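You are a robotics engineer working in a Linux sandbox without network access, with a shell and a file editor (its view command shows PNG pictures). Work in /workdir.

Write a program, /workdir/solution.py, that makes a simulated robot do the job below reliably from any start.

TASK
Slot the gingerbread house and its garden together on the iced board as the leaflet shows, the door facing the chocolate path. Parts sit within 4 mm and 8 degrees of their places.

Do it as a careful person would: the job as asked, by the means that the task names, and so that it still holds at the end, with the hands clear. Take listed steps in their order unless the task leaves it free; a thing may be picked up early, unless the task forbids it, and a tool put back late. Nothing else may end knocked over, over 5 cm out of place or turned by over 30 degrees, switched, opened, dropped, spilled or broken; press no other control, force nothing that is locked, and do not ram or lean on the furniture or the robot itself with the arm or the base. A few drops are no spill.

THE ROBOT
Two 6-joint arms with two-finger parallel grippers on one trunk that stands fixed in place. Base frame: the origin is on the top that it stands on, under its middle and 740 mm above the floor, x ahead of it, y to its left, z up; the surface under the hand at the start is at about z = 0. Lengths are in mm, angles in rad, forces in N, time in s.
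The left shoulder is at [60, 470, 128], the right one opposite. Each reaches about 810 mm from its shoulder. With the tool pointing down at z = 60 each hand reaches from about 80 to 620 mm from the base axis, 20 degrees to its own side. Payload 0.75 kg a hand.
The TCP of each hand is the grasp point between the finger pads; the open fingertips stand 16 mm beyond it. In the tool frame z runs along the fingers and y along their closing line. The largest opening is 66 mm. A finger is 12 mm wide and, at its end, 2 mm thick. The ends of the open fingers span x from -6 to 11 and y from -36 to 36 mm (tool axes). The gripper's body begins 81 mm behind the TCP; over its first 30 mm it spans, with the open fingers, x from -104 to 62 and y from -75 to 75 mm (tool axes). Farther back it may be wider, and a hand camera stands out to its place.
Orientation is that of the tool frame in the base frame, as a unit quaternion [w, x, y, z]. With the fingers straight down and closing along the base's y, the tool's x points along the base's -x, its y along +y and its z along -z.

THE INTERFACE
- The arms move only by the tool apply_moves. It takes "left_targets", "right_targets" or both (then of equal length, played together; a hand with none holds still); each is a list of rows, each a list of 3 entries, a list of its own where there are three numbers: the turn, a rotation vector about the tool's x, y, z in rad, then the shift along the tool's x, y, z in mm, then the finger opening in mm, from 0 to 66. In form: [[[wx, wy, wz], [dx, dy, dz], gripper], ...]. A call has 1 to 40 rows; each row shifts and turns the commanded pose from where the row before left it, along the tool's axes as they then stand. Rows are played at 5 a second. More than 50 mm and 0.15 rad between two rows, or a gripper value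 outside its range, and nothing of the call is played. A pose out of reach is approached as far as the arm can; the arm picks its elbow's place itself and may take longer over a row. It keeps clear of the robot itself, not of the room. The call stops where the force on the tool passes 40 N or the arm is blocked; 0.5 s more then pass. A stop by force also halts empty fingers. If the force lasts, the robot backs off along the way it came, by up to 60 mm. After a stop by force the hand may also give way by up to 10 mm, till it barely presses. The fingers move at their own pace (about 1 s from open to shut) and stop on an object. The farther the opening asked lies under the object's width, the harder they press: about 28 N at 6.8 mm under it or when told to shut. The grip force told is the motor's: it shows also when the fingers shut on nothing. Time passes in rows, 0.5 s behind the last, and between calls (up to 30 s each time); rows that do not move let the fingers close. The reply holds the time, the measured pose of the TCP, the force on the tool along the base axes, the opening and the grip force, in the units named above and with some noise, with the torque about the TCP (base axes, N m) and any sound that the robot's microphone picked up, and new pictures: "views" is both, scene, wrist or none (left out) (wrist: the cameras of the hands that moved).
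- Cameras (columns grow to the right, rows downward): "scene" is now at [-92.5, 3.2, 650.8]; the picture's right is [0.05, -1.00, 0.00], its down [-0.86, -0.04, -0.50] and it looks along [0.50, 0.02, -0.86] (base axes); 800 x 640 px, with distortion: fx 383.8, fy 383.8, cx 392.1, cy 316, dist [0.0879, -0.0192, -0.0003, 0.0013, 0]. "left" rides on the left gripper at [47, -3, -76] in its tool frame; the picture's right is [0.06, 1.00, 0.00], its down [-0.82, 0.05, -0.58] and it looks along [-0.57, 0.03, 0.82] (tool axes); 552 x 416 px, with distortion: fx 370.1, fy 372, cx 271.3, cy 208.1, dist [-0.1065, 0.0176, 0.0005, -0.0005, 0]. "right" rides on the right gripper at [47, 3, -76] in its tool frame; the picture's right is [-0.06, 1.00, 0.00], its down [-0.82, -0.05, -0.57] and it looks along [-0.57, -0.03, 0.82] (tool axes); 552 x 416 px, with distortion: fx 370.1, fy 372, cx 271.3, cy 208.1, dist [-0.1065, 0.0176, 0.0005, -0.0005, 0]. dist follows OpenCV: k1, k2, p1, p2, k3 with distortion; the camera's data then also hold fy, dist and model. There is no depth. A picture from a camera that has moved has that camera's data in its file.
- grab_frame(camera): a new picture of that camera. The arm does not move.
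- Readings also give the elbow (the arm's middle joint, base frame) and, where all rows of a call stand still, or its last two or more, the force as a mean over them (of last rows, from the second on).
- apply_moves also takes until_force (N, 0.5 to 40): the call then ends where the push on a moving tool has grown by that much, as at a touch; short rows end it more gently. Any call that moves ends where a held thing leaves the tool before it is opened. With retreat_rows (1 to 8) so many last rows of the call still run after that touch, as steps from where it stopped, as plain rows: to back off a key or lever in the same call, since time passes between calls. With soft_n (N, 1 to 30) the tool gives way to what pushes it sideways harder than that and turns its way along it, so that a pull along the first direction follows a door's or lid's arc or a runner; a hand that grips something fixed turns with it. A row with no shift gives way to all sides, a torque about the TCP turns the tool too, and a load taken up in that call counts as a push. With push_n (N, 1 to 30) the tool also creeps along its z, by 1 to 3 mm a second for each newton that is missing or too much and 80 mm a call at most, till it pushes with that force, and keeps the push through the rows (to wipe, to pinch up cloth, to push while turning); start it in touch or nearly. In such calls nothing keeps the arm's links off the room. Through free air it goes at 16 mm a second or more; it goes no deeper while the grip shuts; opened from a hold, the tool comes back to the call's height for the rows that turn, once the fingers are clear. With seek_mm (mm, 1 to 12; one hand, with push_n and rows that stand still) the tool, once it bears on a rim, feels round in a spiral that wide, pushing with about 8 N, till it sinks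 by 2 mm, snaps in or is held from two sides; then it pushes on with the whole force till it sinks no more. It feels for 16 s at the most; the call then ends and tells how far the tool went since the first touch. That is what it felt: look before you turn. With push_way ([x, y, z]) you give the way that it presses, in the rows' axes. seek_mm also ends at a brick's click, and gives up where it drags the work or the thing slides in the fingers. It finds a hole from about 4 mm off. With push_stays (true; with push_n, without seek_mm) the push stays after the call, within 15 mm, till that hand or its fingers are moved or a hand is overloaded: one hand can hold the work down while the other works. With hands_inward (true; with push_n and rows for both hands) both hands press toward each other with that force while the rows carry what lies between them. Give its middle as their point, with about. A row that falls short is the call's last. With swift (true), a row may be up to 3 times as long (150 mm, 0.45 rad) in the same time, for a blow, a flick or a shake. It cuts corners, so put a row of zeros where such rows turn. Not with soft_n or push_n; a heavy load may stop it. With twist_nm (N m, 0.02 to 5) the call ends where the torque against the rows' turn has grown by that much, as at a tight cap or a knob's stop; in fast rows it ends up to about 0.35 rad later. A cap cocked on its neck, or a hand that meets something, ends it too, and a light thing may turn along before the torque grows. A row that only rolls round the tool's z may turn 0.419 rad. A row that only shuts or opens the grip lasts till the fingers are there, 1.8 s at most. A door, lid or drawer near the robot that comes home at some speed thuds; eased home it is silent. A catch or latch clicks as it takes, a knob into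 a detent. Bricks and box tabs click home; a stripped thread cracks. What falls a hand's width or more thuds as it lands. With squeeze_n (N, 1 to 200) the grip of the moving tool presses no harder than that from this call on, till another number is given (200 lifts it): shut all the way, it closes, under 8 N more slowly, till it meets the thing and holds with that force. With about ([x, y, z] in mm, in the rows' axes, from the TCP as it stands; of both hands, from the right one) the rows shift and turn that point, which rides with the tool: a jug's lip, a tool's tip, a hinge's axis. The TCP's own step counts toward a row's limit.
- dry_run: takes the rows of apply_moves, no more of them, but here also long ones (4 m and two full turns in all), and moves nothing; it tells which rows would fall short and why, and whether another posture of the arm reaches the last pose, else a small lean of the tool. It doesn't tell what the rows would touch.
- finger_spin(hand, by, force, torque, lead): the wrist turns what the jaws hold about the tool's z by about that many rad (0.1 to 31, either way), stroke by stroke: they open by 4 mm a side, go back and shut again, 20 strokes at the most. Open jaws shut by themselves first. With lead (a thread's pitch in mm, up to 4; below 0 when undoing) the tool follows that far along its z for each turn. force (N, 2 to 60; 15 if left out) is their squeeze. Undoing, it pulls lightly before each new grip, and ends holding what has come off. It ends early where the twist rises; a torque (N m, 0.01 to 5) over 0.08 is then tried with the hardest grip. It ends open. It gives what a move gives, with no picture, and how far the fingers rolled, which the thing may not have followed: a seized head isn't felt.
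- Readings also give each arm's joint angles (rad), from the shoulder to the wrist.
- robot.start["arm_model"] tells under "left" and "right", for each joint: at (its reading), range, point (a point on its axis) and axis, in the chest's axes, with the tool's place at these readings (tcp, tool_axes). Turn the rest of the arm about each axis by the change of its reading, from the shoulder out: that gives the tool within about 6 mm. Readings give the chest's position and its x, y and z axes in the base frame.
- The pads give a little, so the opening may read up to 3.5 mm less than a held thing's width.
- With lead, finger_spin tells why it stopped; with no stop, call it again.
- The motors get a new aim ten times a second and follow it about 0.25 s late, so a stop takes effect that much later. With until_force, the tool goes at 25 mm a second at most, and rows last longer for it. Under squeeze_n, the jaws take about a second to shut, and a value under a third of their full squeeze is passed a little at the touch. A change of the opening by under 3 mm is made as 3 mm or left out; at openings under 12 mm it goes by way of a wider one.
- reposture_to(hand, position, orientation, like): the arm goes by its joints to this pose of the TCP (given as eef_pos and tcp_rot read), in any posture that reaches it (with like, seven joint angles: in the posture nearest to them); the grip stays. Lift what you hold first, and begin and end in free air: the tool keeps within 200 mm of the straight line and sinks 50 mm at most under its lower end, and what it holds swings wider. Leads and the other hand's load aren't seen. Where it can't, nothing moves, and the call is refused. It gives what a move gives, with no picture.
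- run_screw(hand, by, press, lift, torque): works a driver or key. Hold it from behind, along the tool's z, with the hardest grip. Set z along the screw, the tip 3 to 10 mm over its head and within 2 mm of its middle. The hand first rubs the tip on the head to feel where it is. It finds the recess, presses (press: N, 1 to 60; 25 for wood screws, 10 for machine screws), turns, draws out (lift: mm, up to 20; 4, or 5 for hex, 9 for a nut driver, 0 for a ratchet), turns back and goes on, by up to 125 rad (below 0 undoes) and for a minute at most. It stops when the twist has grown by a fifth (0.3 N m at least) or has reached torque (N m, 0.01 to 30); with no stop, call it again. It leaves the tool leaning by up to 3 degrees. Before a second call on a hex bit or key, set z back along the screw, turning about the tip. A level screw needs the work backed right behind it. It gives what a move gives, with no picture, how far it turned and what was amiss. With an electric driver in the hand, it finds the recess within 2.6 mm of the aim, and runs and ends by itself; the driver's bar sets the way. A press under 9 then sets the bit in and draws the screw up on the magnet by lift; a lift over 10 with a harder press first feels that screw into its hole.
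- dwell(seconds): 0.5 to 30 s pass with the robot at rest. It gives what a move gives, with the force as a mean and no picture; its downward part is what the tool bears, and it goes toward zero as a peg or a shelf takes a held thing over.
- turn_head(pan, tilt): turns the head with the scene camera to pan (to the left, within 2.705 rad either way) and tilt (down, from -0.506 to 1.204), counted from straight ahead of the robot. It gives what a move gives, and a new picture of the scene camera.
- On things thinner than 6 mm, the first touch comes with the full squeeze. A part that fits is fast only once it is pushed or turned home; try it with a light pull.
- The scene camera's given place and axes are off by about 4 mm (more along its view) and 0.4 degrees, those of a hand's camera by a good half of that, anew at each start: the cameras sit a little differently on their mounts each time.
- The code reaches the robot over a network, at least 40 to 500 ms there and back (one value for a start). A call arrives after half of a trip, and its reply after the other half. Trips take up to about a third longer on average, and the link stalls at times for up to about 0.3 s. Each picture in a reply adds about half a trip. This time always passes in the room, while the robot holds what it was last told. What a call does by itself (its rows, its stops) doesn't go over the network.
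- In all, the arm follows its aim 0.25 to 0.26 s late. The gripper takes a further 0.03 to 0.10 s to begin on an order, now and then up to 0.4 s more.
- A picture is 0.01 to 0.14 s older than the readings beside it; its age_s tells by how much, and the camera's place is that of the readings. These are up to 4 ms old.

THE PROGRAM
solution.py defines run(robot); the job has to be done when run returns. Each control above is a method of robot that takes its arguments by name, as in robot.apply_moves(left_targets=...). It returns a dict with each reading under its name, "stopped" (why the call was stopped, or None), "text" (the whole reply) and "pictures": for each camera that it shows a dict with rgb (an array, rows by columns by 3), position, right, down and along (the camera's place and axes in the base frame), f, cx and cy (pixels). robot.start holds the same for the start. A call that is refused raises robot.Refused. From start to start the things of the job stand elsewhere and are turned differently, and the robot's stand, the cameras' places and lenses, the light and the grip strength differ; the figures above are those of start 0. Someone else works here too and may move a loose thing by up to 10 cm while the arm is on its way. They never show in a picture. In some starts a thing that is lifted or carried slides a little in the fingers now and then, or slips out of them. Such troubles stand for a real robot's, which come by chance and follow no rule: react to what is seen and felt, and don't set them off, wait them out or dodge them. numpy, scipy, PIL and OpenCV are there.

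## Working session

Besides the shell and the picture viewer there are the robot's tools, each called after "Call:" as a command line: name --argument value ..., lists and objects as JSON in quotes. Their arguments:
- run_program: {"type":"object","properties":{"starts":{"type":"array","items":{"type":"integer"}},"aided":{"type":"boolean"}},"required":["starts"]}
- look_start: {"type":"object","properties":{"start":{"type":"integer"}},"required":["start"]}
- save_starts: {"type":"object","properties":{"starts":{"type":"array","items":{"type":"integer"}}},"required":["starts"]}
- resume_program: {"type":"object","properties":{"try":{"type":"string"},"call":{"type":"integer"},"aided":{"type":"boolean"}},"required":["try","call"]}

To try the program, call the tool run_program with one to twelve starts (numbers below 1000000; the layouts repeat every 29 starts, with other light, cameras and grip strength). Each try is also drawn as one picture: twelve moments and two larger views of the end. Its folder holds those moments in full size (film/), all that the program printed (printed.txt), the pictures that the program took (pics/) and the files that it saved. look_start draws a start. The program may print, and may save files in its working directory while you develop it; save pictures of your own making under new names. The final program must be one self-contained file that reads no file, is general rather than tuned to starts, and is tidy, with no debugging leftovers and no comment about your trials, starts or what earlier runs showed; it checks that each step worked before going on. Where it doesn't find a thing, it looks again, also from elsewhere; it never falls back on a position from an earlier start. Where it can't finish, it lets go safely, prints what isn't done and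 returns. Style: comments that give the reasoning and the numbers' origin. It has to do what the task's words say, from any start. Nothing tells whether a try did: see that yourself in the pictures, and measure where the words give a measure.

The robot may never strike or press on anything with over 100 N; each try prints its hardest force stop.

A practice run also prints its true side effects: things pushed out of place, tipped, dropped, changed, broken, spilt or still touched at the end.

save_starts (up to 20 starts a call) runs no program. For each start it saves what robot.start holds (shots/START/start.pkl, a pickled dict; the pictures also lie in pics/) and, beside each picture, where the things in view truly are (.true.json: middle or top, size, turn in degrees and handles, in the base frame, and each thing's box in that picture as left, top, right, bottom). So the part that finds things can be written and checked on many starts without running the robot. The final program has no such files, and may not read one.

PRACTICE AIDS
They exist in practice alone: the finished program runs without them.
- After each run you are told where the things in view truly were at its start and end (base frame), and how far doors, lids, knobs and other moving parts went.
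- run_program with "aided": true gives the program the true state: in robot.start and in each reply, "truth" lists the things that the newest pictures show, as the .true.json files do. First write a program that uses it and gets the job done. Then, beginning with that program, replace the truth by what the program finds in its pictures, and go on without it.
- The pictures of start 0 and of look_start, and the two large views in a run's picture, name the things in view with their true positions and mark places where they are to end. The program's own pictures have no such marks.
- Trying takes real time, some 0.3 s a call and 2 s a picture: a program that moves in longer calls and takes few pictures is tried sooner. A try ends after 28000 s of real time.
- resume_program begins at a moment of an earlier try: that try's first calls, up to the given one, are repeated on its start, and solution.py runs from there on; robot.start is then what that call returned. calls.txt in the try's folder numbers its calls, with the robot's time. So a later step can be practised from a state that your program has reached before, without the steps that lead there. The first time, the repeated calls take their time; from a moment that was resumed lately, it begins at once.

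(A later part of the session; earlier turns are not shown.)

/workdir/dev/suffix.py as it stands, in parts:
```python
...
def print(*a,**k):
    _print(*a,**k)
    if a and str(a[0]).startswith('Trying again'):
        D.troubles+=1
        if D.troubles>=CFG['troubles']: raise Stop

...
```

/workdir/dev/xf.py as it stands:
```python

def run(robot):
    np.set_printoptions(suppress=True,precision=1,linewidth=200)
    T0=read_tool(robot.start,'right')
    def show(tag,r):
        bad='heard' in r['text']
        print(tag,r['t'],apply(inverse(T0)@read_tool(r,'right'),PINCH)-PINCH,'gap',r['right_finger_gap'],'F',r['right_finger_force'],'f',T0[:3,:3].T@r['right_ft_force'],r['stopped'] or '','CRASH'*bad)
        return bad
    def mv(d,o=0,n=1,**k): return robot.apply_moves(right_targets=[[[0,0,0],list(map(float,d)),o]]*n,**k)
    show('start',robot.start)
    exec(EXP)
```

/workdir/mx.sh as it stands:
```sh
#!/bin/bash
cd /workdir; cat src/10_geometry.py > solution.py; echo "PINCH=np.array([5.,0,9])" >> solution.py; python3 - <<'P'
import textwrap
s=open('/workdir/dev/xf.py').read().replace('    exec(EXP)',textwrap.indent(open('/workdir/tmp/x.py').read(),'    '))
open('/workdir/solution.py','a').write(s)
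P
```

```bash
cd /workdir && for r in runs/0{1,2}*; do grep -h -B14 " shut " $r/printed.txt 2>/dev/null | grep "TAKE\| shut " | awk '{if($4=="TAKE")n=$6; else printf "%s:%s:%s ", n,substr($5,1,1),$6}'; echo -n "[$r] "; done; echo; for r in runs/02[4-9]* runs/030*; do echo $r; head -c 1500 $r/printed.txt | cut -c1-260; done
```

```text
[runs/010_start21] [runs/011_start21] [runs/012_start15] [runs/012_start21] [runs/012_start7] [runs/013_start21] [runs/014_start21] [runs/015_start21] [runs/016_start21] [runs/017_start21] [runs/018_start21] [runs/019_start21] wall:l:7.1 wall:l:7.1 wall:l:7.1 wall:l:7.1 wall:l:7.1 wall:l:7.1 wall:l:7.1 wall:l:7.1 wall:l:7.1 wall:l:7.1 [runs/020_start21] [runs/021_start21] wall:l:7.1 wall:l:7.1 wall:l:7.1 wall:l:7.1 wall:l:7.1 wall:l:7.1 window:l:7.5 window:l:7.5 window:l:7.5 door:l:7.1 door:l:7.1 door:l:7.1 door:l:7.1 [runs/022_start21] door:l:7.1 roof:r:18.7 roof:r:19.0 tree:l:7.5 tree:l:7.8 tree:r:8.8 tree:l:0.0 [runs/023_start21] [runs/024_start21] [runs/025_start21] [runs/026_start21] [runs/027_start21] [runs/028_start21] [runs/029_start21] 
runs/024_start21
start 887.1 ('l', 7.8, 8.2, [1.7, -1.0, -1.5], [314.1, 11.5, 257.8]) ('r', 24.1, 0.1, [-2.3, -9.1, 1.0], [252.5, -55.8, 235.6]) None []
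('right', 18, 2) 888.2 ('l', 7.8, 8.3, [1.8, -1.3, -0.9], [314.1, 11.5, 257.9]) ('r', 18.0, 0.1, [-1.6, -9.0, 1.1], [252.4, -54.9, 234.6]) None []
('right', 13, 3) 889.8 ('l', 7.8, 8.1, [1.8, -0.5, -1.1], [314.1, 11.5, 257.9]) ('r', 13.9, 0.0, [-1.4, -6.6, 0.4], [252.5, -54.5, 235.2]) None []
('right', 0, 2) 891.3 ('l', 7.8, 7.4, [1.3, -0.3, -1.4], [314.2, 11.6, 258.0]) ('r', 7.8, 9.0, [-1.6, -6.7, 1.8], [252.7, -54.3, 235.4]) None []
('right', 0, 2) 892.4 ('l', 7.8, 8.0, [2.1, -0.8, -0.2], [314.3, 11.7, 258.1]) ('r', 7.8, 9.2, [-1.4, -7.1, 1.3], [252.8, -54.2, 235.6]) None []
('right', 0, 2) 893.4 ('l', 7.8, 8.1, [1.5, -1.0, 0.0], [314.4, 11.8, 258.1]) ('r', 7.8, 9.2, [-2.1, -6.4, 1.1], [252.9, -54.1, 235.7]) None []
('right', 0, 2) 894.4 ('l', 7.8, 7.9, [1.7, -0.1, -1.0], [314.4, 11.8, 258.2]) ('r', 7.8, 9.6, [-1.5, -6.1, 1.7], [252.9, -54.1, 235.6]) None []
('right', 0, 2) 895.5 ('l', 7.8, 8.1, [1.2, 0.4, -1.1], [314.5, 11.9, 258.3]) ('r', 7.8, 8.6, [-2.1, -6.1, 1.6], [253.0, -54.0, 235.6]) None []
('right', 0, 1) 896.3 ('l', 7.8, 7.6, [1.8, 1.0, -0.2], [314.6, 11.9, 258.3]) ('r', 7.8, 8.9, [-1.1, -6.3, 1.4], [253.1, -54.0, 235.7]) None []











































































































































































































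runs/025_start21
start 887.1 ('l', 7.8, 8.2, [1.7, -1.0, -1.5], [314.1, 11.5, 257.8]) ('r', 24.1, 0.1, [-2.3, -9.1, 1.0], [252.5, -55.8, 235.6]) None []
('right', 0, 7) 890.2 ('l', 10.9, 6.4, [1.0, -1.7, 0.1], [314.1, 11.6, 257.9]) ('r', 8.8, 5.6, [-1.8, -7.0, -0.3], [252.5, -54.3, 235.3]) None ['heard: crash']
('right', 0, 2) 891.2 ('l', 10.9, 6.4, [1.5, -2.1, -0.4], [314.1, 11.6, 257.9]) ('r', 8.8, 5.9, [-1.7, -6.0, -0.3], [252.6, -54.1, 235.5]) None []

































































































































































































































































































































































































































































































































































































































































































































































































































































































































































































































































































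runs/026_start21
start 887.1 ('l', 7.8, 8.2, [1.7, -1.0, -1.5], [314.1, 11.5, 257.8]) ('r', 24.1, 0.1, [-2.3, -9.1, 1.0], [252.5, -55.8, 235.6]) None []
('right', 0, 7) 890.2 ('l', 7.8, 8.1, [1.8, -0.3, -1.2], [314.3, 11.7, 258.0]) ('r', 7.8, 4.9, [-1.5, -7.5, 0.5], [252.6, -54.2, 235.4]) None []
('right', 0, 2) 891.2 ('l', 7.8, 7.7, [1.4, -0.9, -0.8], [314.4, 11.8, 258.1]) ('r', 7.8, 4.7, [-1.4, -6.1, 0.8], [252.7, -54.1, 235.5]) None []


















































































































































































































































































































































































































































































































































































































































































































































































































































































































































































































































































































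runs/027_start21

sq 2 at [ 0.8 -0.4  0.6]: 5.9/4.2 CRASH 


















































































































































































































































































































































































































































































































































































































































































































































































































































































































































































































































































































































































































































































































































































































































































































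runs/028_start21
[0.2 0.6 0.9] [0. 0. 0.] 7.8 7.9 [1.8, -1.3, -0.9] [-2.6, -7.1, -1.3] None 
[0.8 1.  1.5] [-0.  -0.1  0. ] 7.8 7.7 [0.9, -0.9, -1.7] [-2.4, -6.5, -1.3] None 
[0.6 0.9 1.8] [-0.  -0.1  0. ] 7.8 7.5 [1.2, -1.4, -0.6] [-0.9, -5.1, -3.3] None 
[1.4 1.2 2.1] [-0.  -0.1  0. ] 7.8 7.6 [1.1, -2.2, -1.3] [-1.9, -3.7, -3.2] None 
[1.7 1.9 2.8] [-0.  -0.2  0. ] 7.8 7.6 [1.6, -1.6, -0.5] [-0.8, -3.7, -4.1] None 
[2.  1.8 2.9] [ 0.1 -0.2 -0.1] 7.8 7.9 [0.8, -2.1, -1.4] [-0.1, -3.0, -6.2] None 
[2.4 2.  3.4] [ 0.1 -0.3 -0.1] 7.8 7.4 [1.3, -1.5, -1.2] [-0.5, -1.8, -6.2] None 
[2.7 1.9 3.6] [ 0.1 -0.3 -0.1] 7.8 8.3 [0.7, -2.0, -1.6] [-0.7, -0.2, -6.5] None 
[2.6 3.1 4. ] [ 0.1 -0.3 -0.1] 7.8 7.6 [1.6, -0.8, -0.4] [0.1, 0.1, -8.4] None 
[2.8 5.3 3.9] [ 0.1 -0.4 -0.1] 7.8 8.1 [1.1, -1.3, 0.0] [-0.1, 0.5, -8.0] None 
[2.8 7.  4.3] [ 0.1 -0.4 -0.1] 7.8 7.5 [0.4, -1.2, -1.5] [0.1, 0.9, -8.0] None 
[2.8 8.2 4.6] [ 0.1 -0.4 -0.1] 7.8 7.7 [0.3, -0.8, 0.1] [0.1, 0.0, -7.9] None 
[3.5 9.2 4.8] [ 0.1 -0.5 -0.1] 7.8 8.0 [1.5, -1.0, -0.4] [-1.4, -0.9, -9.1] None 
[ 3.3 10.4  4.8] [ 0.2 -0.6  0.2] 7.8 7.7 [0.6, -1.2, 0.7] [-0.3, 0.9, -9.3] None 
[ 3.  11.3  4.5] [ 0.1 -0.9  0.2] 7.8 8.2 [0.9, -0.9, 0.9] [0.6, 1.9, -10.6] None 
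[ 2.9 12.4  4.2] [-0.1 -1.3  0. ] 7.8 8.4 [0.6, -1.2, 0.0] [1.0, 2.2, -10.3] None 








































































































































































































runs/029_start21

sq 6 to 7: 6.4/6.0(8.8) CRASH 




























































































































































































































































































































































































































































































































































































































































































































































































































































































































































































































































































































































































































































































































































































































































































































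runs/030_start21

sq 3 [12.5, 9.3] to 6: 8.3/0.0(13.9) 7.7/0.1(9.9) 7.9/9.2(7.8) | 7.6/0.1(13.6) 8.1/0.1(9.5) 6.1/15.1(8.5) CRASH
```

```bash
cd /workdir && cat > tmp/x.py <<'E'
def go(o,sq,ns=(7,1)):
    t=None
    for n in ns:
        r=mv((0,0,0),o,n,squeeze_n=sq);print('%.1f/%.1f'%(r['right_finger_gap'],r['right_finger_force']),'CRASH'*('heard' in r['text']),end='')
        if 'heard' in r['text']: raise SystemExit
    print(end='| ')
try:
  for sq in (6,3,10,15):
    print('sq',sq,end=': ')
    for w in (36,37,38,40,42,44,46):
        mv((0,0,0),w,4);go(0,sq)
    print()
  for sq in (6,200):
    print('sq',sq,end=': ')
    for o in (29,28,27,26,25,24,22):
        mv((0,0,0),42,4);print('to',o,end=' ');go(o,sq)
    print()
  mv((0,0,0),42,4);mv((0,0,-10),42,5)
  for sq in (6,200):
    print('air sq',sq,end=': ')
    for w in (20,21,22,23,30):
      for o in (14,10,8,7,6,4):
        a=mv((0,0,0),w,1,squeeze_n=sq);b=mv((0,0,0),o,1);c=mv((0,0,0),o,5)
        print('%.1f>%d:%.1f,%.1f(%.1fs)'%(a['right_finger_gap'],o,b['right_finger_gap'],c['right_finger_gap'],b['t']-a['t']),end=' ')
      print()
except SystemExit: pass
E
./mx.sh
```

```text
(no output)
```

Call:
resume_program --try "031_start0" --call 216

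```text
start 0: the program ran to its end; ended at 973 s after 308 calls; force stops 0; side effects: none; picture: runs/037_start0/film.png
truly, at the start (base frame, mm): iced house board middle [325.0, 35.0, 13.0], turned -90.0 degrees; gingerbread side wall middle [299.0, 388.0, 54.0], turned -80.0 degrees; door gable middle [348.0, 396.0, 67.0], turned -80.0 degrees; gingerbread roof panel middle [265.0, -364.0, 32.0], turned 7.0 degrees; biscuit tree middle [418.0, 286.0, 56.0], turned -80.0 degrees; biscuit fence middle [399.0, -218.0, 33.0], turned -83.0 degrees; lollipop middle [267.0, -155.0, 5.0], turned 137.0 degrees; gingerbread side wall middle [250.0, 379.0, 54.0], turned -80.0 degrees; window gable middle [398.0, 405.0, 67.0], turned -80.0 degrees; gingerbread roof panel middle [384.0, -349.0, 32.0], turned 7.0 degrees; biscuit tree middle [369.0, 278.0, 56.0], turned -80.0 degrees; biscuit fence middle [349.0, -224.0, 33.0], turned -83.0 degrees; lollipop middle [390.0, -118.0, 31.0], turned 138.0 degrees; gingerbread chimney middle [295.0, -227.0, 41.0], turned -94.0 degrees; gingerbread man middle [319.0, 269.0, 54.0], turned -80.0 degrees; biscuit snowman middle [270.0, 261.0, 54.0], turned -80.0 degrees
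truly, at the end (base frame, mm): iced house board middle [325.0, 35.0, 13.0], turned -90.0 degrees; gingerbread side wall middle [299.0, 388.0, 54.0], turned -80.0 degrees; door gable middle [348.0, 396.0, 67.0], turned -80.0 degrees; gingerbread roof panel middle [265.0, -364.0, 32.0], turned 7.0 degrees; biscuit tree middle [418.0, 286.0, 56.0], turned -80.0 degrees; biscuit fence middle [399.0, -218.0, 33.0], turned -83.0 degrees; lollipop middle [90.0, -152.0, 5.0], turned 110.0 degrees; gingerbread side wall middle [250.0, 379.0, 54.0], turned -80.0 degrees; window gable middle [398.0, 405.0, 67.0], turned -80.0 degrees; gingerbread roof panel middle [384.0, -349.0, 32.0], turned 7.0 degrees; biscuit tree middle [369.0, 278.0, 56.0], turned -80.0 degrees; lollipop middle [250.0, 71.0, 51.0], turned -89.0 degrees; gingerbread chimney middle [295.0, -227.0, 41.0], turned -94.0 degrees; gingerbread man middle [319.0, 269.0, 54.0], turned -80.0 degrees; biscuit snowman middle [270.0, 261.0, 54.0], turned -80.0 degrees; roof rack middle [319.0, -309.0, 9.0], turned -83.0 degrees
start 491.9 [ 0. -0.  0.] gap 46.2 F 0.1 f [ -7.    2.3 -11.8]  
sq 6: 28.4/4.8 28.4/5.0 | 28.4/4.9 28.4/4.8 | 28.4/4.9 28.4/5.1 | 28.4/4.8 28.4/5.4 | 28.6/4.2 28.6/4.2 | 28.4/5.1 28.4/5.2 | 28.8/3.8 28.8/3.6 | 
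sq 3: 28.8/3.4 28.8/4.1 | 28.8/3.3 28.8/3.3 | 29.0/2.4 29.0/2.6 | 28.4/3.8 28.4/3.6 | 28.8/3.1 28.8/3.1 | 28.8/3.9 28.8/2.8 | 28.8/3.8 28.8/3.5 | 
sq 10: 27.8/8.1 27.8/8.1 | 27.8/8.2 27.8/7.7 | 27.8/8.8 27.8/8.0 | 27.6/8.4 27.6/8.3 | 27.6/8.7 27.6/8.5 | 27.6/7.6 27.6/8.6 | 27.6/8.9 27.6/8.1 | 
sq 15: 27.2/13.7 27.2/13.6 | 27.2/13.1 27.2/13.4 | 27.0/13.0 27.0/13.4 | 27.0/13.8 27.0/13.2 | 27.0/13.3 27.0/13.4 | 27.0/13.6 27.0/13.6 | 27.0/13.2 27.0/13.7 | 
sq 6: to 29 29.4/1.1 29.4/0.6 | to 28 28.6/3.7 28.6/3.7 | to 27 28.4/4.7 28.4/4.8 | to 26 28.4/4.9 28.4/4.6 | to 25 28.4/4.9 28.4/4.2 | to 24 28.4/4.3 28.4/4.1 | to 22 28.4/4.9 28.4/4.7 | 
sq 200: to 29 29.2/1.6 29.2/1.1 | to 28 26.4/22.9 26.4/21.9 | to 27 28.0/5.3 28.0/5.2 | to 26 27.8/7.0 27.8/7.3 | to 25 27.2/9.5 27.2/9.5 | to 24 27.2/12.1 27.2/11.8 | to 22 26.8/17.0 26.8/17.4 | 
air sq 6: 20.8>14:14.8,14.8(1.1s) 19.8>10:10.8,10.8(1.1s) 19.8>8:8.0,8.0(1.8s) 19.8>7:7.2,7.2(2.2s) 20.4>6:6.6,6.6(1.5s) 19.6>4:4.4,4.4(2.2s) 
21.4>14:14.4,14.4(1.1s) 21.4>10:11.4,10.6(2.0s) 20.6>8:9.0,9.0(2.0s) 21.0>7:8.0,8.0(1.5s) 20.8>6:5.8,5.8(1.7s) 20.8>4:5.6,5.6(1.7s) 
21.6>14:12.8,12.8(1.3s) 21.8>10:11.8,11.2(2.0s) 22.0>8:13.0,10.0(1.7s) 22.0>7:8.0,8.0(1.6s) 22.0>6:6.8,6.8(2.1s) 21.8>4:3.2,3.2(1.6s) 
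23.2>14:13.2,13.2(1.8s) 23.2>10:14.4,14.4(1.6s) 22.8>8:9.6,9.6(2.2s) 22.6>7:6.4,6.4(2.0s) 23.4>6:6.8,6.8(1.9s) 22.8>4:5.6,5.6(1.7s) 
29.6>14:13.6,13.6(2.2s) 29.6>10:14.4,10.8(2.1s) 29.8>8:7.6,7.6(1.9s) 29.6>7:6.8,6.8(2.6s) 29.8>6:5.8,5.8(2.2s) 29.8>4:5.6,5.6(2.2s) 
air sq 200: 19.6>14:13.6,13.6(1.0s) 19.6>10:9.0,9.0(1.1s) 20.0>8:8.0,8.0(1.0s) 20.0>7:6.2,6.2(1.1s) 20.4>6:6.6,6.6(1.1s) 19.6>4:3.2,3.2(1.1s) 
21.2>14:14.0,14.0(1.1s) 21.2>10:10.0,10.0(1.0s) 21.2>8:8.2,8.2(1.0s) 21.2>7:6.4,6.4(1.0s) 20.4>6:7.0,7.0(1.0s) 21.0>4:4.0,4.0(1.0s) 
22.0>14:14.0,14.0(1.1s) 22.0>10:10.0,10.0(1.0s) 22.0>8:8.0,8.0(1.0s) 21.8>7:8.0,8.0(1.0s) 21.8>6:5.6,5.6(1.0s) 21.6>4:3.6,3.6(1.3s) 
23.6>14:14.4,14.4(1.1s) 23.6>10:10.4,10.4(1.1s) 23.6>8:8.8,8.8(1.2s) 22.8>7:8.0,8.0(1.1s) 22.8>6:5.6,5.6(1.1s) 22.6>4:3.4,3.4(1.1s) 
30.4>14:14.4,14.4(1.1s) 30.4>10:10.4,10.4(1.3s) 30.4>8:8.8,8.8(1.3s) 29.8>7:7.6,7.6(1.3s) 29.6>6:5.2,5.2(1.2s) 30.4>4:4.8,4.8(1.2s)
```

```bash
cd /workdir && ls && wc -l src/*.py && cat mx.sh && cat tmp/x.py && cat mk.sh && cat dev/suffix.py
```

```text
dev
mk.sh
mx.sh
pics
pl
py
runs
shots
solution.py
src
start0
tmp
   159 src/10_geometry.py
   310 src/20_shapes.py
    57 src/25_hand.py
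   335 src/30_vision.py
   276 src/40_room.py
   161 src/50_arm.py
   275 src/60_plan.py
   257 src/70_team.py
   294 src/80_job.py
  2124 total
#!/bin/bash
cd /workdir; cat src/10_geometry.py > solution.py; echo "PINCH=np.array([5.,0,9])" >> solution.py; python3 - <<'P'
import textwrap
s=open('/workdir/dev/xf.py').read().replace('    exec(EXP)',textwrap.indent(open('/workdir/tmp/x.py').read(),'    '))
open('/workdir/solution.py','a').write(s)
P
def go(o,sq,ns=(7,1)):
    t=None
    for n in ns:
        r=mv((0,0,0),o,n,squeeze_n=sq);print('%.1f/%.1f'%(r['right_finger_gap'],r['right_finger_force']),'CRASH'*('heard' in r['text']),end='')
        if 'heard' in r['text']: raise SystemExit
    print(end='| ')
try:
  for sq in (6,3,10,15):
    print('sq',sq,end=': ')
    for w in (36,37,38,40,42,44,46):
        mv((0,0,0),w,4);go(0,sq)
    print()
  for sq in (6,200):
    print('sq',sq,end=': ')
    for o in (29,28,27,26,25,24,22):
        mv((0,0,0),42,4);print('to',o,end=' ');go(o,sq)
    print()
  mv((0,0,0),42,4);mv((0,0,-10),42,5)
  for sq in (6,200):
    print('air sq',sq,end=': ')
    for w in (20,21,22,23,30):
      for o in (14,10,8,7,6,4):
        a=mv((0,0,0),w,1,squeeze_n=sq);b=mv((0,0,0),o,1);c=mv((0,0,0),o,5)
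        print('%.1f>%d:%.1f,%.1f(%.1fs)'%(a['right_finger_gap'],o,b['right_finger_gap'],c['right_finger_gap'],b['t']-a['t']),end=' ')
      print()
except SystemExit: pass
#!/bin/bash
# mk.sh final | mk.sh "python dict updates"
cd /workdir; cat src/[1-8]*.py > solution.py
if [ "$1" != final ]; then sed "s/^#CFG/CFG.update($1)/" dev/suffix.py >> solution.py; fi
python3 -c "import ast;ast.parse(open('solution.py').read())"; wc -l solution.py


# ---- development only
import pickle,time,glob,os,sys,traceback
np.set_printoptions(suppress=True,linewidth=220,precision=1)
CFG=dict(stop_after=None,troubles=4,skip=(),verbose=1)
#CFG
class D: n=0;t=0;t0=time.time();truth=None;depth=0;k=0;shots=[];calls=[]
def P(*a): print('%4d %4.0f %4.0fs'%(D.n,D.t,time.time()-D.t0),' '*D.depth,*a,flush=True)
_call=Arm.call
def call(self,control,**k):
    r=_call(self,control,**k);D.n+=1;D.t=r['t'];D.last=r
    if r.get('truth') and r['pictures']: D.truth=r['truth']['things'] if isinstance(r['truth'],dict) else r['truth']
    D.calls.append((D.n,self.side,control.__name__,self.q.copy(),self.motors.copy(),self.aim.copy(),self.gap,r[self.side+'_ft_force']))
    if r['stopped'] or 'heard' in r['text'] or 'out of reach' in r['text']: P('!!',self.side,r['stopped'],[l for l in r['text'].split('\n') if 'heard' in l or 'reach' in l],r[self.side+'_ft_force'])
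    return r
Arm.call=call
KEY={'wall':'side wall','man':'gingerbread man'}
def vs_truth(part):
    if not D.truth: return ''
    c=[t for t in D.truth if KEY.get(part.name,part.name) in t['name']]
    if not c: return 'no truth'
    t=min(c,key=lambda t:norm(t['centre']-part.middle()))
    return 'est-true %s tilt %.0f/%.0f yaw %.0f/%.0f'%(part.middle()-t['centre'],np.degrees(np.arccos(part.T[2,2])),t['tilt'],np.degrees(np.arctan2(part.T[1,0],part.T[0,0])),t['yaw'])
def draw(view,things,others):
    im=view.rgb.copy()
    for t in things:
        m=view.visible_marks(t,others)
        if not len(m): continue
        uv,n,_=view.edges(m,t.T);off,cl=view.match(m,uv,n,2)
        for p,o,c in zip(uv,off,cl):
            cv2.circle(im,tuple(np.round(p*8).astype(int)),6,(0,255,0) if c>0 and abs(o)<.8 else (255,255,0) if c>0 else (255,0,255),-1,cv2.LINE_AA,3)
    return im
def state(b):
    r=b.room;fit_=[r.board,r.leaflet,r.rack,r.tray];pl=list(itertools.chain(*r.steps));owners=[None]+fit_+b.arms
    return dict(t=D.t,n=D.n,fit=[(f.T,f in r.fittings) for f in fit_],seat=b.scene_seat,lens={a.side:dict(a.lens,rgb=a.lens['rgb'].shape) for a in b.arms},
        parts=[(p.local,[o is p.parent for o in owners].index(True),p.known,pl.index(p.place) if p.place else None) for p in r.parts],
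        arms=[dict({k:getattr(a,k) for k in 'offset camera mount opening grip margin aim band q T gap motors'.split()},load=r.parts.index(a.load) if a.load else None) for a in b.arms],
        extra={k:v for k,v in b.__dict__.items() if isinstance(v,(int,float,bool,set))})
def restore(b,s):
    r=b.room;fit_=[r.board,r.leaflet,r.rack,r.tray];pl=list(itertools.chain(*r.steps));owners=[None]+fit_+b.arms
    for f,(T,k) in zip(fit_,s['fit']): f.T=T
    r.fittings=[f for f,(T,k) in zip(fit_,s['fit']) if k];b.scene_seat=s['seat'];r.put_in_order()
    for p,(l,o,k,i) in zip(r.parts,s['parts']):
        p.parent,p.local,p.known,p.place=owners[o],l,k,None if i is None else pl[i]
        if i is not None: pl[i].part=p
    for a,d in zip(b.arms,s['arms']):
        a.__dict__.update(d);a.load=None if d['load'] is None else r.parts[d['load']]
    b.__dict__.update(s['extra'])
def keep(tag,views,things,**more):
    b=D.b;D.k+=1;name='dbg/%04d_%03d_%s'%(D.n,D.k,tag.replace(' ','_'))
    if not views: return
    ims=[draw(v,things,b.room.things()) for v in views];h=max(i.shape[0] for i in ims)
    cv2.imwrite(name+'.jpg',np.hstack([cv2.copyMakeBorder(i,0,h-i.shape[0],0,0,0) for i in ims])[...,::-1])
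    pickle.dump(dict(state=state(b),views=[(v.raw,v.T,v.T0,v.qs) for v in views],truth=D.truth,**more),open(name+'.pkl','wb'))
_view=Team.view
def view(self,picture,T):
    v=_view(self,picture,T);v.T0=T;v.qs=[(a.side,a.q,a.gap) for a in self.arms]
    v.raw=dict(picture,rgb=cv2.imencode('.png',picture['rgb'])[1]);return v
Team.view=view
def wrap(cls,name,before=None,after=None,indent=True):
    f=getattr(cls,name) if cls else globals()[name]
    def g(*a,**k):
        x=before(*a,**k) if before else None
        D.depth+=indent
        try: r=f(*a,**k)
        finally: D.depth-=indent
        if after: after(r,x,*a,**k)
        return r
    if cls: setattr(cls,name,g)
    else: globals()[name]=g
def dT(A,B,p):
    d=drift(A@inverse(B),p);return '%s %s'%(d[:3],d[3:]/DEG)
def sup(views,p): return ' '.join('%.2f/%d'%v.support(p,D.b.room.things()) for v in views)
def a_pin(r,x,b,views,part,*a):
    P('pin',part.name,r,'' if r and sys._getframe(2).f_code.co_name=='measure' else sup(views,part),'moved',dT(part.T,x,part.middle()),vs_truth(part));keep('pin_'+part.name,views,[part],before=x,part=b.room.parts.index(part),args=a)
wrap(Team,'pinpoint',lambda b,v,p,*a:p.T,a_pin)
def a_meas(r,x,b,views,part,place,*a):
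    r and P('measured',sup(views,part),'board',sup(views,b.room.board),'off goal',dT(part.T,place.goal(b.room.board),apply(part.T,place.point)),'miss %.1f %.1f'%place.miss(part,b.room.board),'cams',*['%.1f'%norm(drift(v.T@inverse(v.T0),part.middle())[:3]) for v in views])
wrap(Builder,'measure',None,a_meas)
def a_fp(r,x,room,views,part,near,*a):
    P('find',part.name,'%.2f'%r,part.middle(),vs_truth(part),'%.0fs'%(time.time()-x))
    if r>.35: keep('find_'+part.name,views,[part],near=near)
wrap(Room,'find_part',lambda *a:time.time(),a_fp)
wrap(Room,'find_fitting',None,lambda r,x,room,v,t:P('fitting',t.name,r,t.T[:2,3],'%.1f'%(turn_of(t.T)[2]/DEG),'%.2f/%d'%v.support(room.group(t)[0],room.group(t)[1])))
wrap(Room,'lose',lambda room,p:sys._getframe(2).f_code.co_name not in('note','pick') and P('LOSE',p.name),None,0)
def a_adj(r,x,b,s,g):
    if len(s)%6==0:
        res=np.array([drift(forward(a.side,m+a.offset)@a.camera@seen@inverse(b.room.board.T),b.room.board.middle()) for a,m,seen,w in s])
        P('calib',*[(1000*a.offset,drift(inverse(a.mount)@a.camera,0*X)*np.repeat([1,1000],3)) for a in b.arms],'res',res.std(0)*np.repeat([10,1000],3),b.room.board.T[:2,3])
wrap(Team,'adjust',None,a_adj)
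wrap(Team,'identify',lambda b,s:P('identify at',s))
wrap(Room,'seek_fitting',None,lambda r,x,room,v,t,*a:len(v)>1 and (P('seek',t.name,r,t.T[:2,3],sup(v,room.group(t)[0])),keep('seek',v,[p for p in room.parts if p.parent is t])))
def g2s(g): return '%s w%.0f z%s b%d'%(apply(g['T'],PINCH).round(),g['width'],g['T'][:3,2],g['back'])
wrap(None,'find_route',lambda *a:time.time(),lambda r,x,room,part,*a:P('route',part.name,r.side,'%.1f'%r.cost,g2s(r.grip) if r.side else '','' if r.target in (None,a[0]) else ('via',r.target.flat,(room.board.T@r.target.T)[:3,3]),'%.0fs'%(time.time()-x)))
wrap(Builder,'take',lambda b,a,p,g:P('TAKE',a.side,p.name,g2s(g)))
wrap(Builder,'insert',lambda b,a,p:P('INSERT',a.side,p.name,p.T[:3,3]))
wrap(Team,'misplaced',None,lambda r,x,b,v:(P('overview',*['%s %.2f/%d'%(p.name[:3],*s) for p in b.room.parts if p.known and not p.holder() for s in [v.support(p,b.room.things())] if s[1]>20 and s[0]<.4]),r and keep('over',[v],r)))
wrap(Builder,'recover',lambda b:P('RECOVER'))
wrap(Arm,'slide',lambda a,g,p,w,*r:(D.n,a.miss(g,p)@w),lambda r,x,a,g,p,w,*_:(CFG['verbose'] or r>1.5) and P('slide',a.side,'%.0f in %d, short %.1f, aside %.1f'%(x[1],D.n-x[0],r,norm(np.cross(a.miss(g,p),w))),'f',D.last[a.side+'_ft_force']))
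wrap(Arm,'settle',lambda *a:D.n,lambda r,x,a,g,p,w:CFG['verbose'] and P('settle',a.side,D.n-x,a.miss(g,p),'%.1f'%(norm(turn_of(inverse(a.T)@g))/DEG)))
wrap(Arm,'travel',lambda *a:D.t,lambda r,x,a,path:CFG['verbose']>1 and P('travel',a.side,len(path),a.T[:3,3],'err',a.miss(forward(a.side,path[-1]),0*X),'%.0fs'%(D.t-x)))
wrap(Arm,'set_opening',lambda a,o:a.opening,lambda r,x,a,o:o==0 and x and P('shut',a.side,a.gap))
class Stop(Exception): pass
def b_adv(b,*a,**k):
    pickle.dump(state(b),open('state_%04d.pkl'%D.n,'wb'))
    if CFG['stop_after'] is not None and sum(p.place is not None for p in b.room.parts)>=CFG['stop_after']: raise Stop
wrap(Builder,'carry',b_adv,None,0)
wrap(Builder,'lay_down',lambda b,a:P('LAY DOWN',a.side))
wrap(Builder,'shove_tray',lambda b,p:P('SHOVE',p.middle()),lambda r,x,b,p:P('shoved',r,b.room.tray.T[:2,3]))
wrap(Builder,'find_in_hand',lambda b,a:a.load.T,lambda r,x,b,a:P('in hand',r,dT(a.load.T,x,a.T[:3,3])))
_print=print;D.troubles=0
def print(*a,**k):
    _print(*a,**k)
    if a and str(a[0]).startswith('Trying again'):
        D.troubles+=1
        if D.troubles>=CFG['troubles']: raise Stop

def run(robot):
    os.makedirs('dbg',exist_ok=True)
    if robot.start['t']>0:
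        for f in sorted(glob.glob('/workdir/runs/*/state_*.pkl'))[::-1]:
            s=pickle.load(open(f,'rb'))
            if abs(s['t']-robot.start['t'])<.01 and norm(s['arms'][0]['motors']-read_joints(robot.start,'left'))<.01: break
        else: print('no state');return
        robot.start['pictures']={k:dict(v,rgb=np.zeros(v['rgb'],np.uint8)) for k,v in s['lens'].items()}
    b=D.b=Builder(robot)
    if robot.start['t']>0:
        print('restored',f);restore(b,s);D.n=s['n'];_s=b.survey
        b.begin=lambda:None
        def once(): b.survey=_s
        b.survey=once
    _f=b.fill;b.fill=lambda p:p.name in CFG['skip'] or _f(p)
    try: b.build()
    except Stop: pass
    except Exception: print('\n'.join(l for l in traceback.format_exc().split('\n') if '~' not in l and 'in g' not in l and 'r=f' not in l))
    for pl in itertools.chain(*b.room.steps): print('END',pl.name,pl.part and '%.1f %.1f'%pl.miss(pl.part,b.room.board),end='; ')
    P('finished');pickle.dump(D.calls,open('calls.pkl','wb'));print('\n'*3000)
```

```bash
cd /workdir && cat src/50_arm.py
```

```text
# --------------------------------------------------------------------------- moving

SQUEEZE = 6.0       # N; biscuit cracks at about 20 N, and the fingers' first touch peaks at some 15
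LEVER = np.array([450., 450, 350, 150, 200, 80])        # about how far each joint moves the hand, in mm per rad
BAND_SPREAD = np.array([6, 14, 10, 6, 8, 6]) / 1000     # how much the dead band varies with posture and load


def extent(side, a, b):
    """How far the tool shifts and turns from joint angles a to b, at its fastest rate."""
    T = forward(side, np.linspace(a, b, 9))
    steps = inverse(T[:-1]) @ T[1:]
    return 8 * norm(steps[:, :3, 3]).max(), max(8 * norm(turn_of(steps)).max(), np.abs(b - a).max())


def dead_band(q):
    """By how much a joint's aim has to lead it before it gives way, backward and forward. This is
    friction as the readings show it, lopsided by the weight that shoulder and elbow carry."""
    reach = UPPER_ARM[0] * np.cos(q[1]) + UPPER_ARM[2] * np.sin(q[1]) + FOREARM * np.sin(q[1] + q[2])
    return np.array([[-3.2, -0.095 * reach, -12.5, -3, -4, -3], [3.2, -3, 0.5, 3, 4.3, 2.5]]) / 1000


class Arm:
    """One arm. Its true joint angles q are the motors' plus offsets that calibration finds."""

    def __init__(self, robot, side, both):
        self.robot, self.side, self.both = robot, side, both
        self.lens = robot.start["pictures"][side]
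        self.camera = self.mount = inverse(read_tool(robot.start, side)) @ camera_pose(self.lens)
        self.offset, self.opening = np.zeros(6), 66.0
        self.load = self.grip = None
        self.margin = 35.0      # till it is calibrated, the hand may be 25 mm from where it is read
        self.read(robot.start)
        self.aim, self.band = self.motors, dead_band(self.q)

    def read(self, reply):
        self.motors, self.gap = read_joints(reply, self.side), reply[self.side + "_finger_gap"]
        self.q = self.motors + self.offset
        self.T = forward(self.side, self.q)

    def solids(self):
        return arm_solids(self.side, self.q, self.gap + 5 * bool(self.load))       # the fingers' roots spread under load

    def clearance(self, q, solids):
        cargo = None if self.load is None else apply(self.load.local, self.load.shape.skin)
        return clearance(self.side, q, self.gap + 2 if self.load else self.opening, solids, cargo)

    def held_by(self):
        """The grip as it has turned out, in an array of one."""
        grips = np.array([self.grip])
        grips["T"], grips["cost"] = inverse(self.load.local), 0
        return grips

    def call(self, control, **arguments):
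        try:
            reply = control(**arguments)
        except self.robot.Refused as refusal:
            raise Trouble(f"a move was refused: {refusal}") from refusal
        for arm in self.both:
            arm.read(reply)
        return reply

    def rezero(self):
        """Rows count from the commanded pose, which no reading tells; this sets it to the measured one."""
        self.aim, self.band = self.motors, dead_band(self.q)
        T = forward(self.side, self.aim)
        x, y, z, w = Rotation.from_matrix(T[:3, :3]).as_quat()
        self.call(self.robot.reposture_to, hand=self.side, position=T[:3, 3].tolist(), orientation=[w, x, y, z],
                  like=np.insert(self.aim * JOINT_SIGN[self.side], 2, 0).tolist())

    def play(self, aims, **options):
        """Commands these motor angles, one in each row."""
        for chunk in np.array_split(aims, 1 + (len(aims) - 1) // 40):
            T = forward(self.side, np.vstack([self.aim, chunk]))
            rows = [[turn_of(step).tolist(), step[:3, 3].tolist(), self.opening] for step in inverse(T[:-1]) @ T[1:]]
            reply = self.call(self.robot.apply_moves, **{self.side + "_targets": rows}, **options)
            self.aim = chunk[-1]
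            if reply["stopped"] or "out of reach" in reply["text"]:
                self.rezero()
                raise Trouble(f"the {self.side} arm stopped: {reply['stopped'] or 'out of reach'}")
        return reply

    def rest(self, rows, **options):
        """Aims at the middle of the dead band, where the joints do not creep."""
        return self.play([self.motors + self.band.mean(0)] * rows, **options)

    def set_opening(self, opening):
        if abs(opening - self.opening) > 0.1:
            self.opening = float(opening)
            self.rest(7, squeeze_n=SQUEEZE)

    def travel(self, path):
        """Follows straight lines in joint space, at up to 150 mm/s, easing into each corner."""
        aims = []
        for a, b in zip(path, path[1:]):
            distance, turn = extent(self.side, a, b)
            count = int(max(distance / 30, turn / 0.12)) + 3
            pace = np.minimum(np.minimum(np.arange(count) + 1, count - np.arange(count)), 3)
            forward_share = np.clip(0.5 + (b - a) / 0.04, 0, 1)
            for q in a + np.outer(np.cumsum(pace) / pace.sum(), b - a):
                back, ahead = dead_band(q)
                aims.append(q - self.offset + back + (ahead - back) * forward_share)
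        self.play(aims + aims[-1:])
        self.band = dead_band(self.q)

    def miss(self, goal, point):
        return apply(goal, point) - apply(self.T, point)

    def askew(self, goal):
        return norm(turn_of(inverse(self.T) @ goal)) / DEG

    def nudge(self, goal, point, way, play):
        """One small step toward a tool pose. The robot ignores turns under about 0.6 degrees, so while the
        tool is within play degrees, the three big joints alone keep point (tool axes) on its line along way."""
        step = solve_joints(self.side, goal) - self.q
        J = jacobian(self.side, self.q)
        J[:3] += np.cross(J[3:].T, self.T[:3, :3] @ point).T
        if self.askew(goal) < play:
            miss = self.miss(goal, point)
            onward = (miss @ way) * way
            step = np.linalg.solve(J, np.r_[onward, 0, 0, 0])
            step[:3] += np.linalg.solve(J[:3, :3], miss - onward)
        step /= max(np.abs(step).max() / 0.07, norm(J[:3] @ step) / 15, 1)
        moving, side = np.abs(step) * (norm(J[:3].T) + 60) > 0.3, ((step > 0).astype(int), np.arange(6))
        self.play([self.motors + step * moving + np.where(moving, self.band[side], self.band.mean(0))])
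        # The lead that is left over hints at the right one for the next step that way.
        self.band[side] += 0.4 * moving * (self.aim - self.motors - self.band[side])
        self.band = np.clip(self.band, dead_band(self.q) - BAND_SPREAD, dead_band(self.q) + BAND_SPREAD)

    def settle(self, goal, point, way):
        """Brings point near to its goal, above all across way, the direction in which it will go on."""
        if norm(self.miss(goal, point)) > 10 or self.askew(goal) > 3:
            self.travel([self.q, solve_joints(self.side, goal)])
        for _ in range(6):
            miss = self.miss(goal, point)
            if norm(np.cross(miss, way)) < 1.5 and abs(miss @ way) < 3 and self.askew(goal) < 1.2:
                break
            self.nudge(goal, point, way, 0.7)

    def slide(self, goal, point, way, pace, entry=np.inf):
        """Goes along way to goal in steps of pace mm, keeping point on its line, and tells how far short it ended.
        Something has to find its way in entry mm before the goal, so it waits there till it is lined up.
        The arm yields about 3.6 N a mm; giving up after three steps in vain limits the push to some 15 N."""
        stalls = waits = 0
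        for _ in range(int(2 * abs(self.miss(goal, point) @ way) / pace) + 20):
            miss = self.miss(goal, point)
            left = miss @ way
            if left < 0.6 or stalls == 3:
                break
            step = min(left, max(left / 3, 2.0), 2.0 if stalls else pace)
            if left > entry and left - step < entry + 2.5:
                lined_up = norm(np.cross(miss, way)) < 0.6 + 0.08 * waits and self.askew(goal) < 1 + 0.1 * waits
                step = min(left, 4.5) if lined_up and left < entry + 4.5 else left - entry - 2.5
                waits += 1
            self.nudge(shift((step - left) * way) @ goal, point, way, 0.7 if left > entry else 1.5)
            made = left - self.miss(goal, point) @ way
            stalls = (stalls + 1) * (made < 0.3 * step and (step >= 2 or left < entry))
        if stalls:
            self.band = dead_band(self.q)
        return self.miss(goal, point) @ way
```

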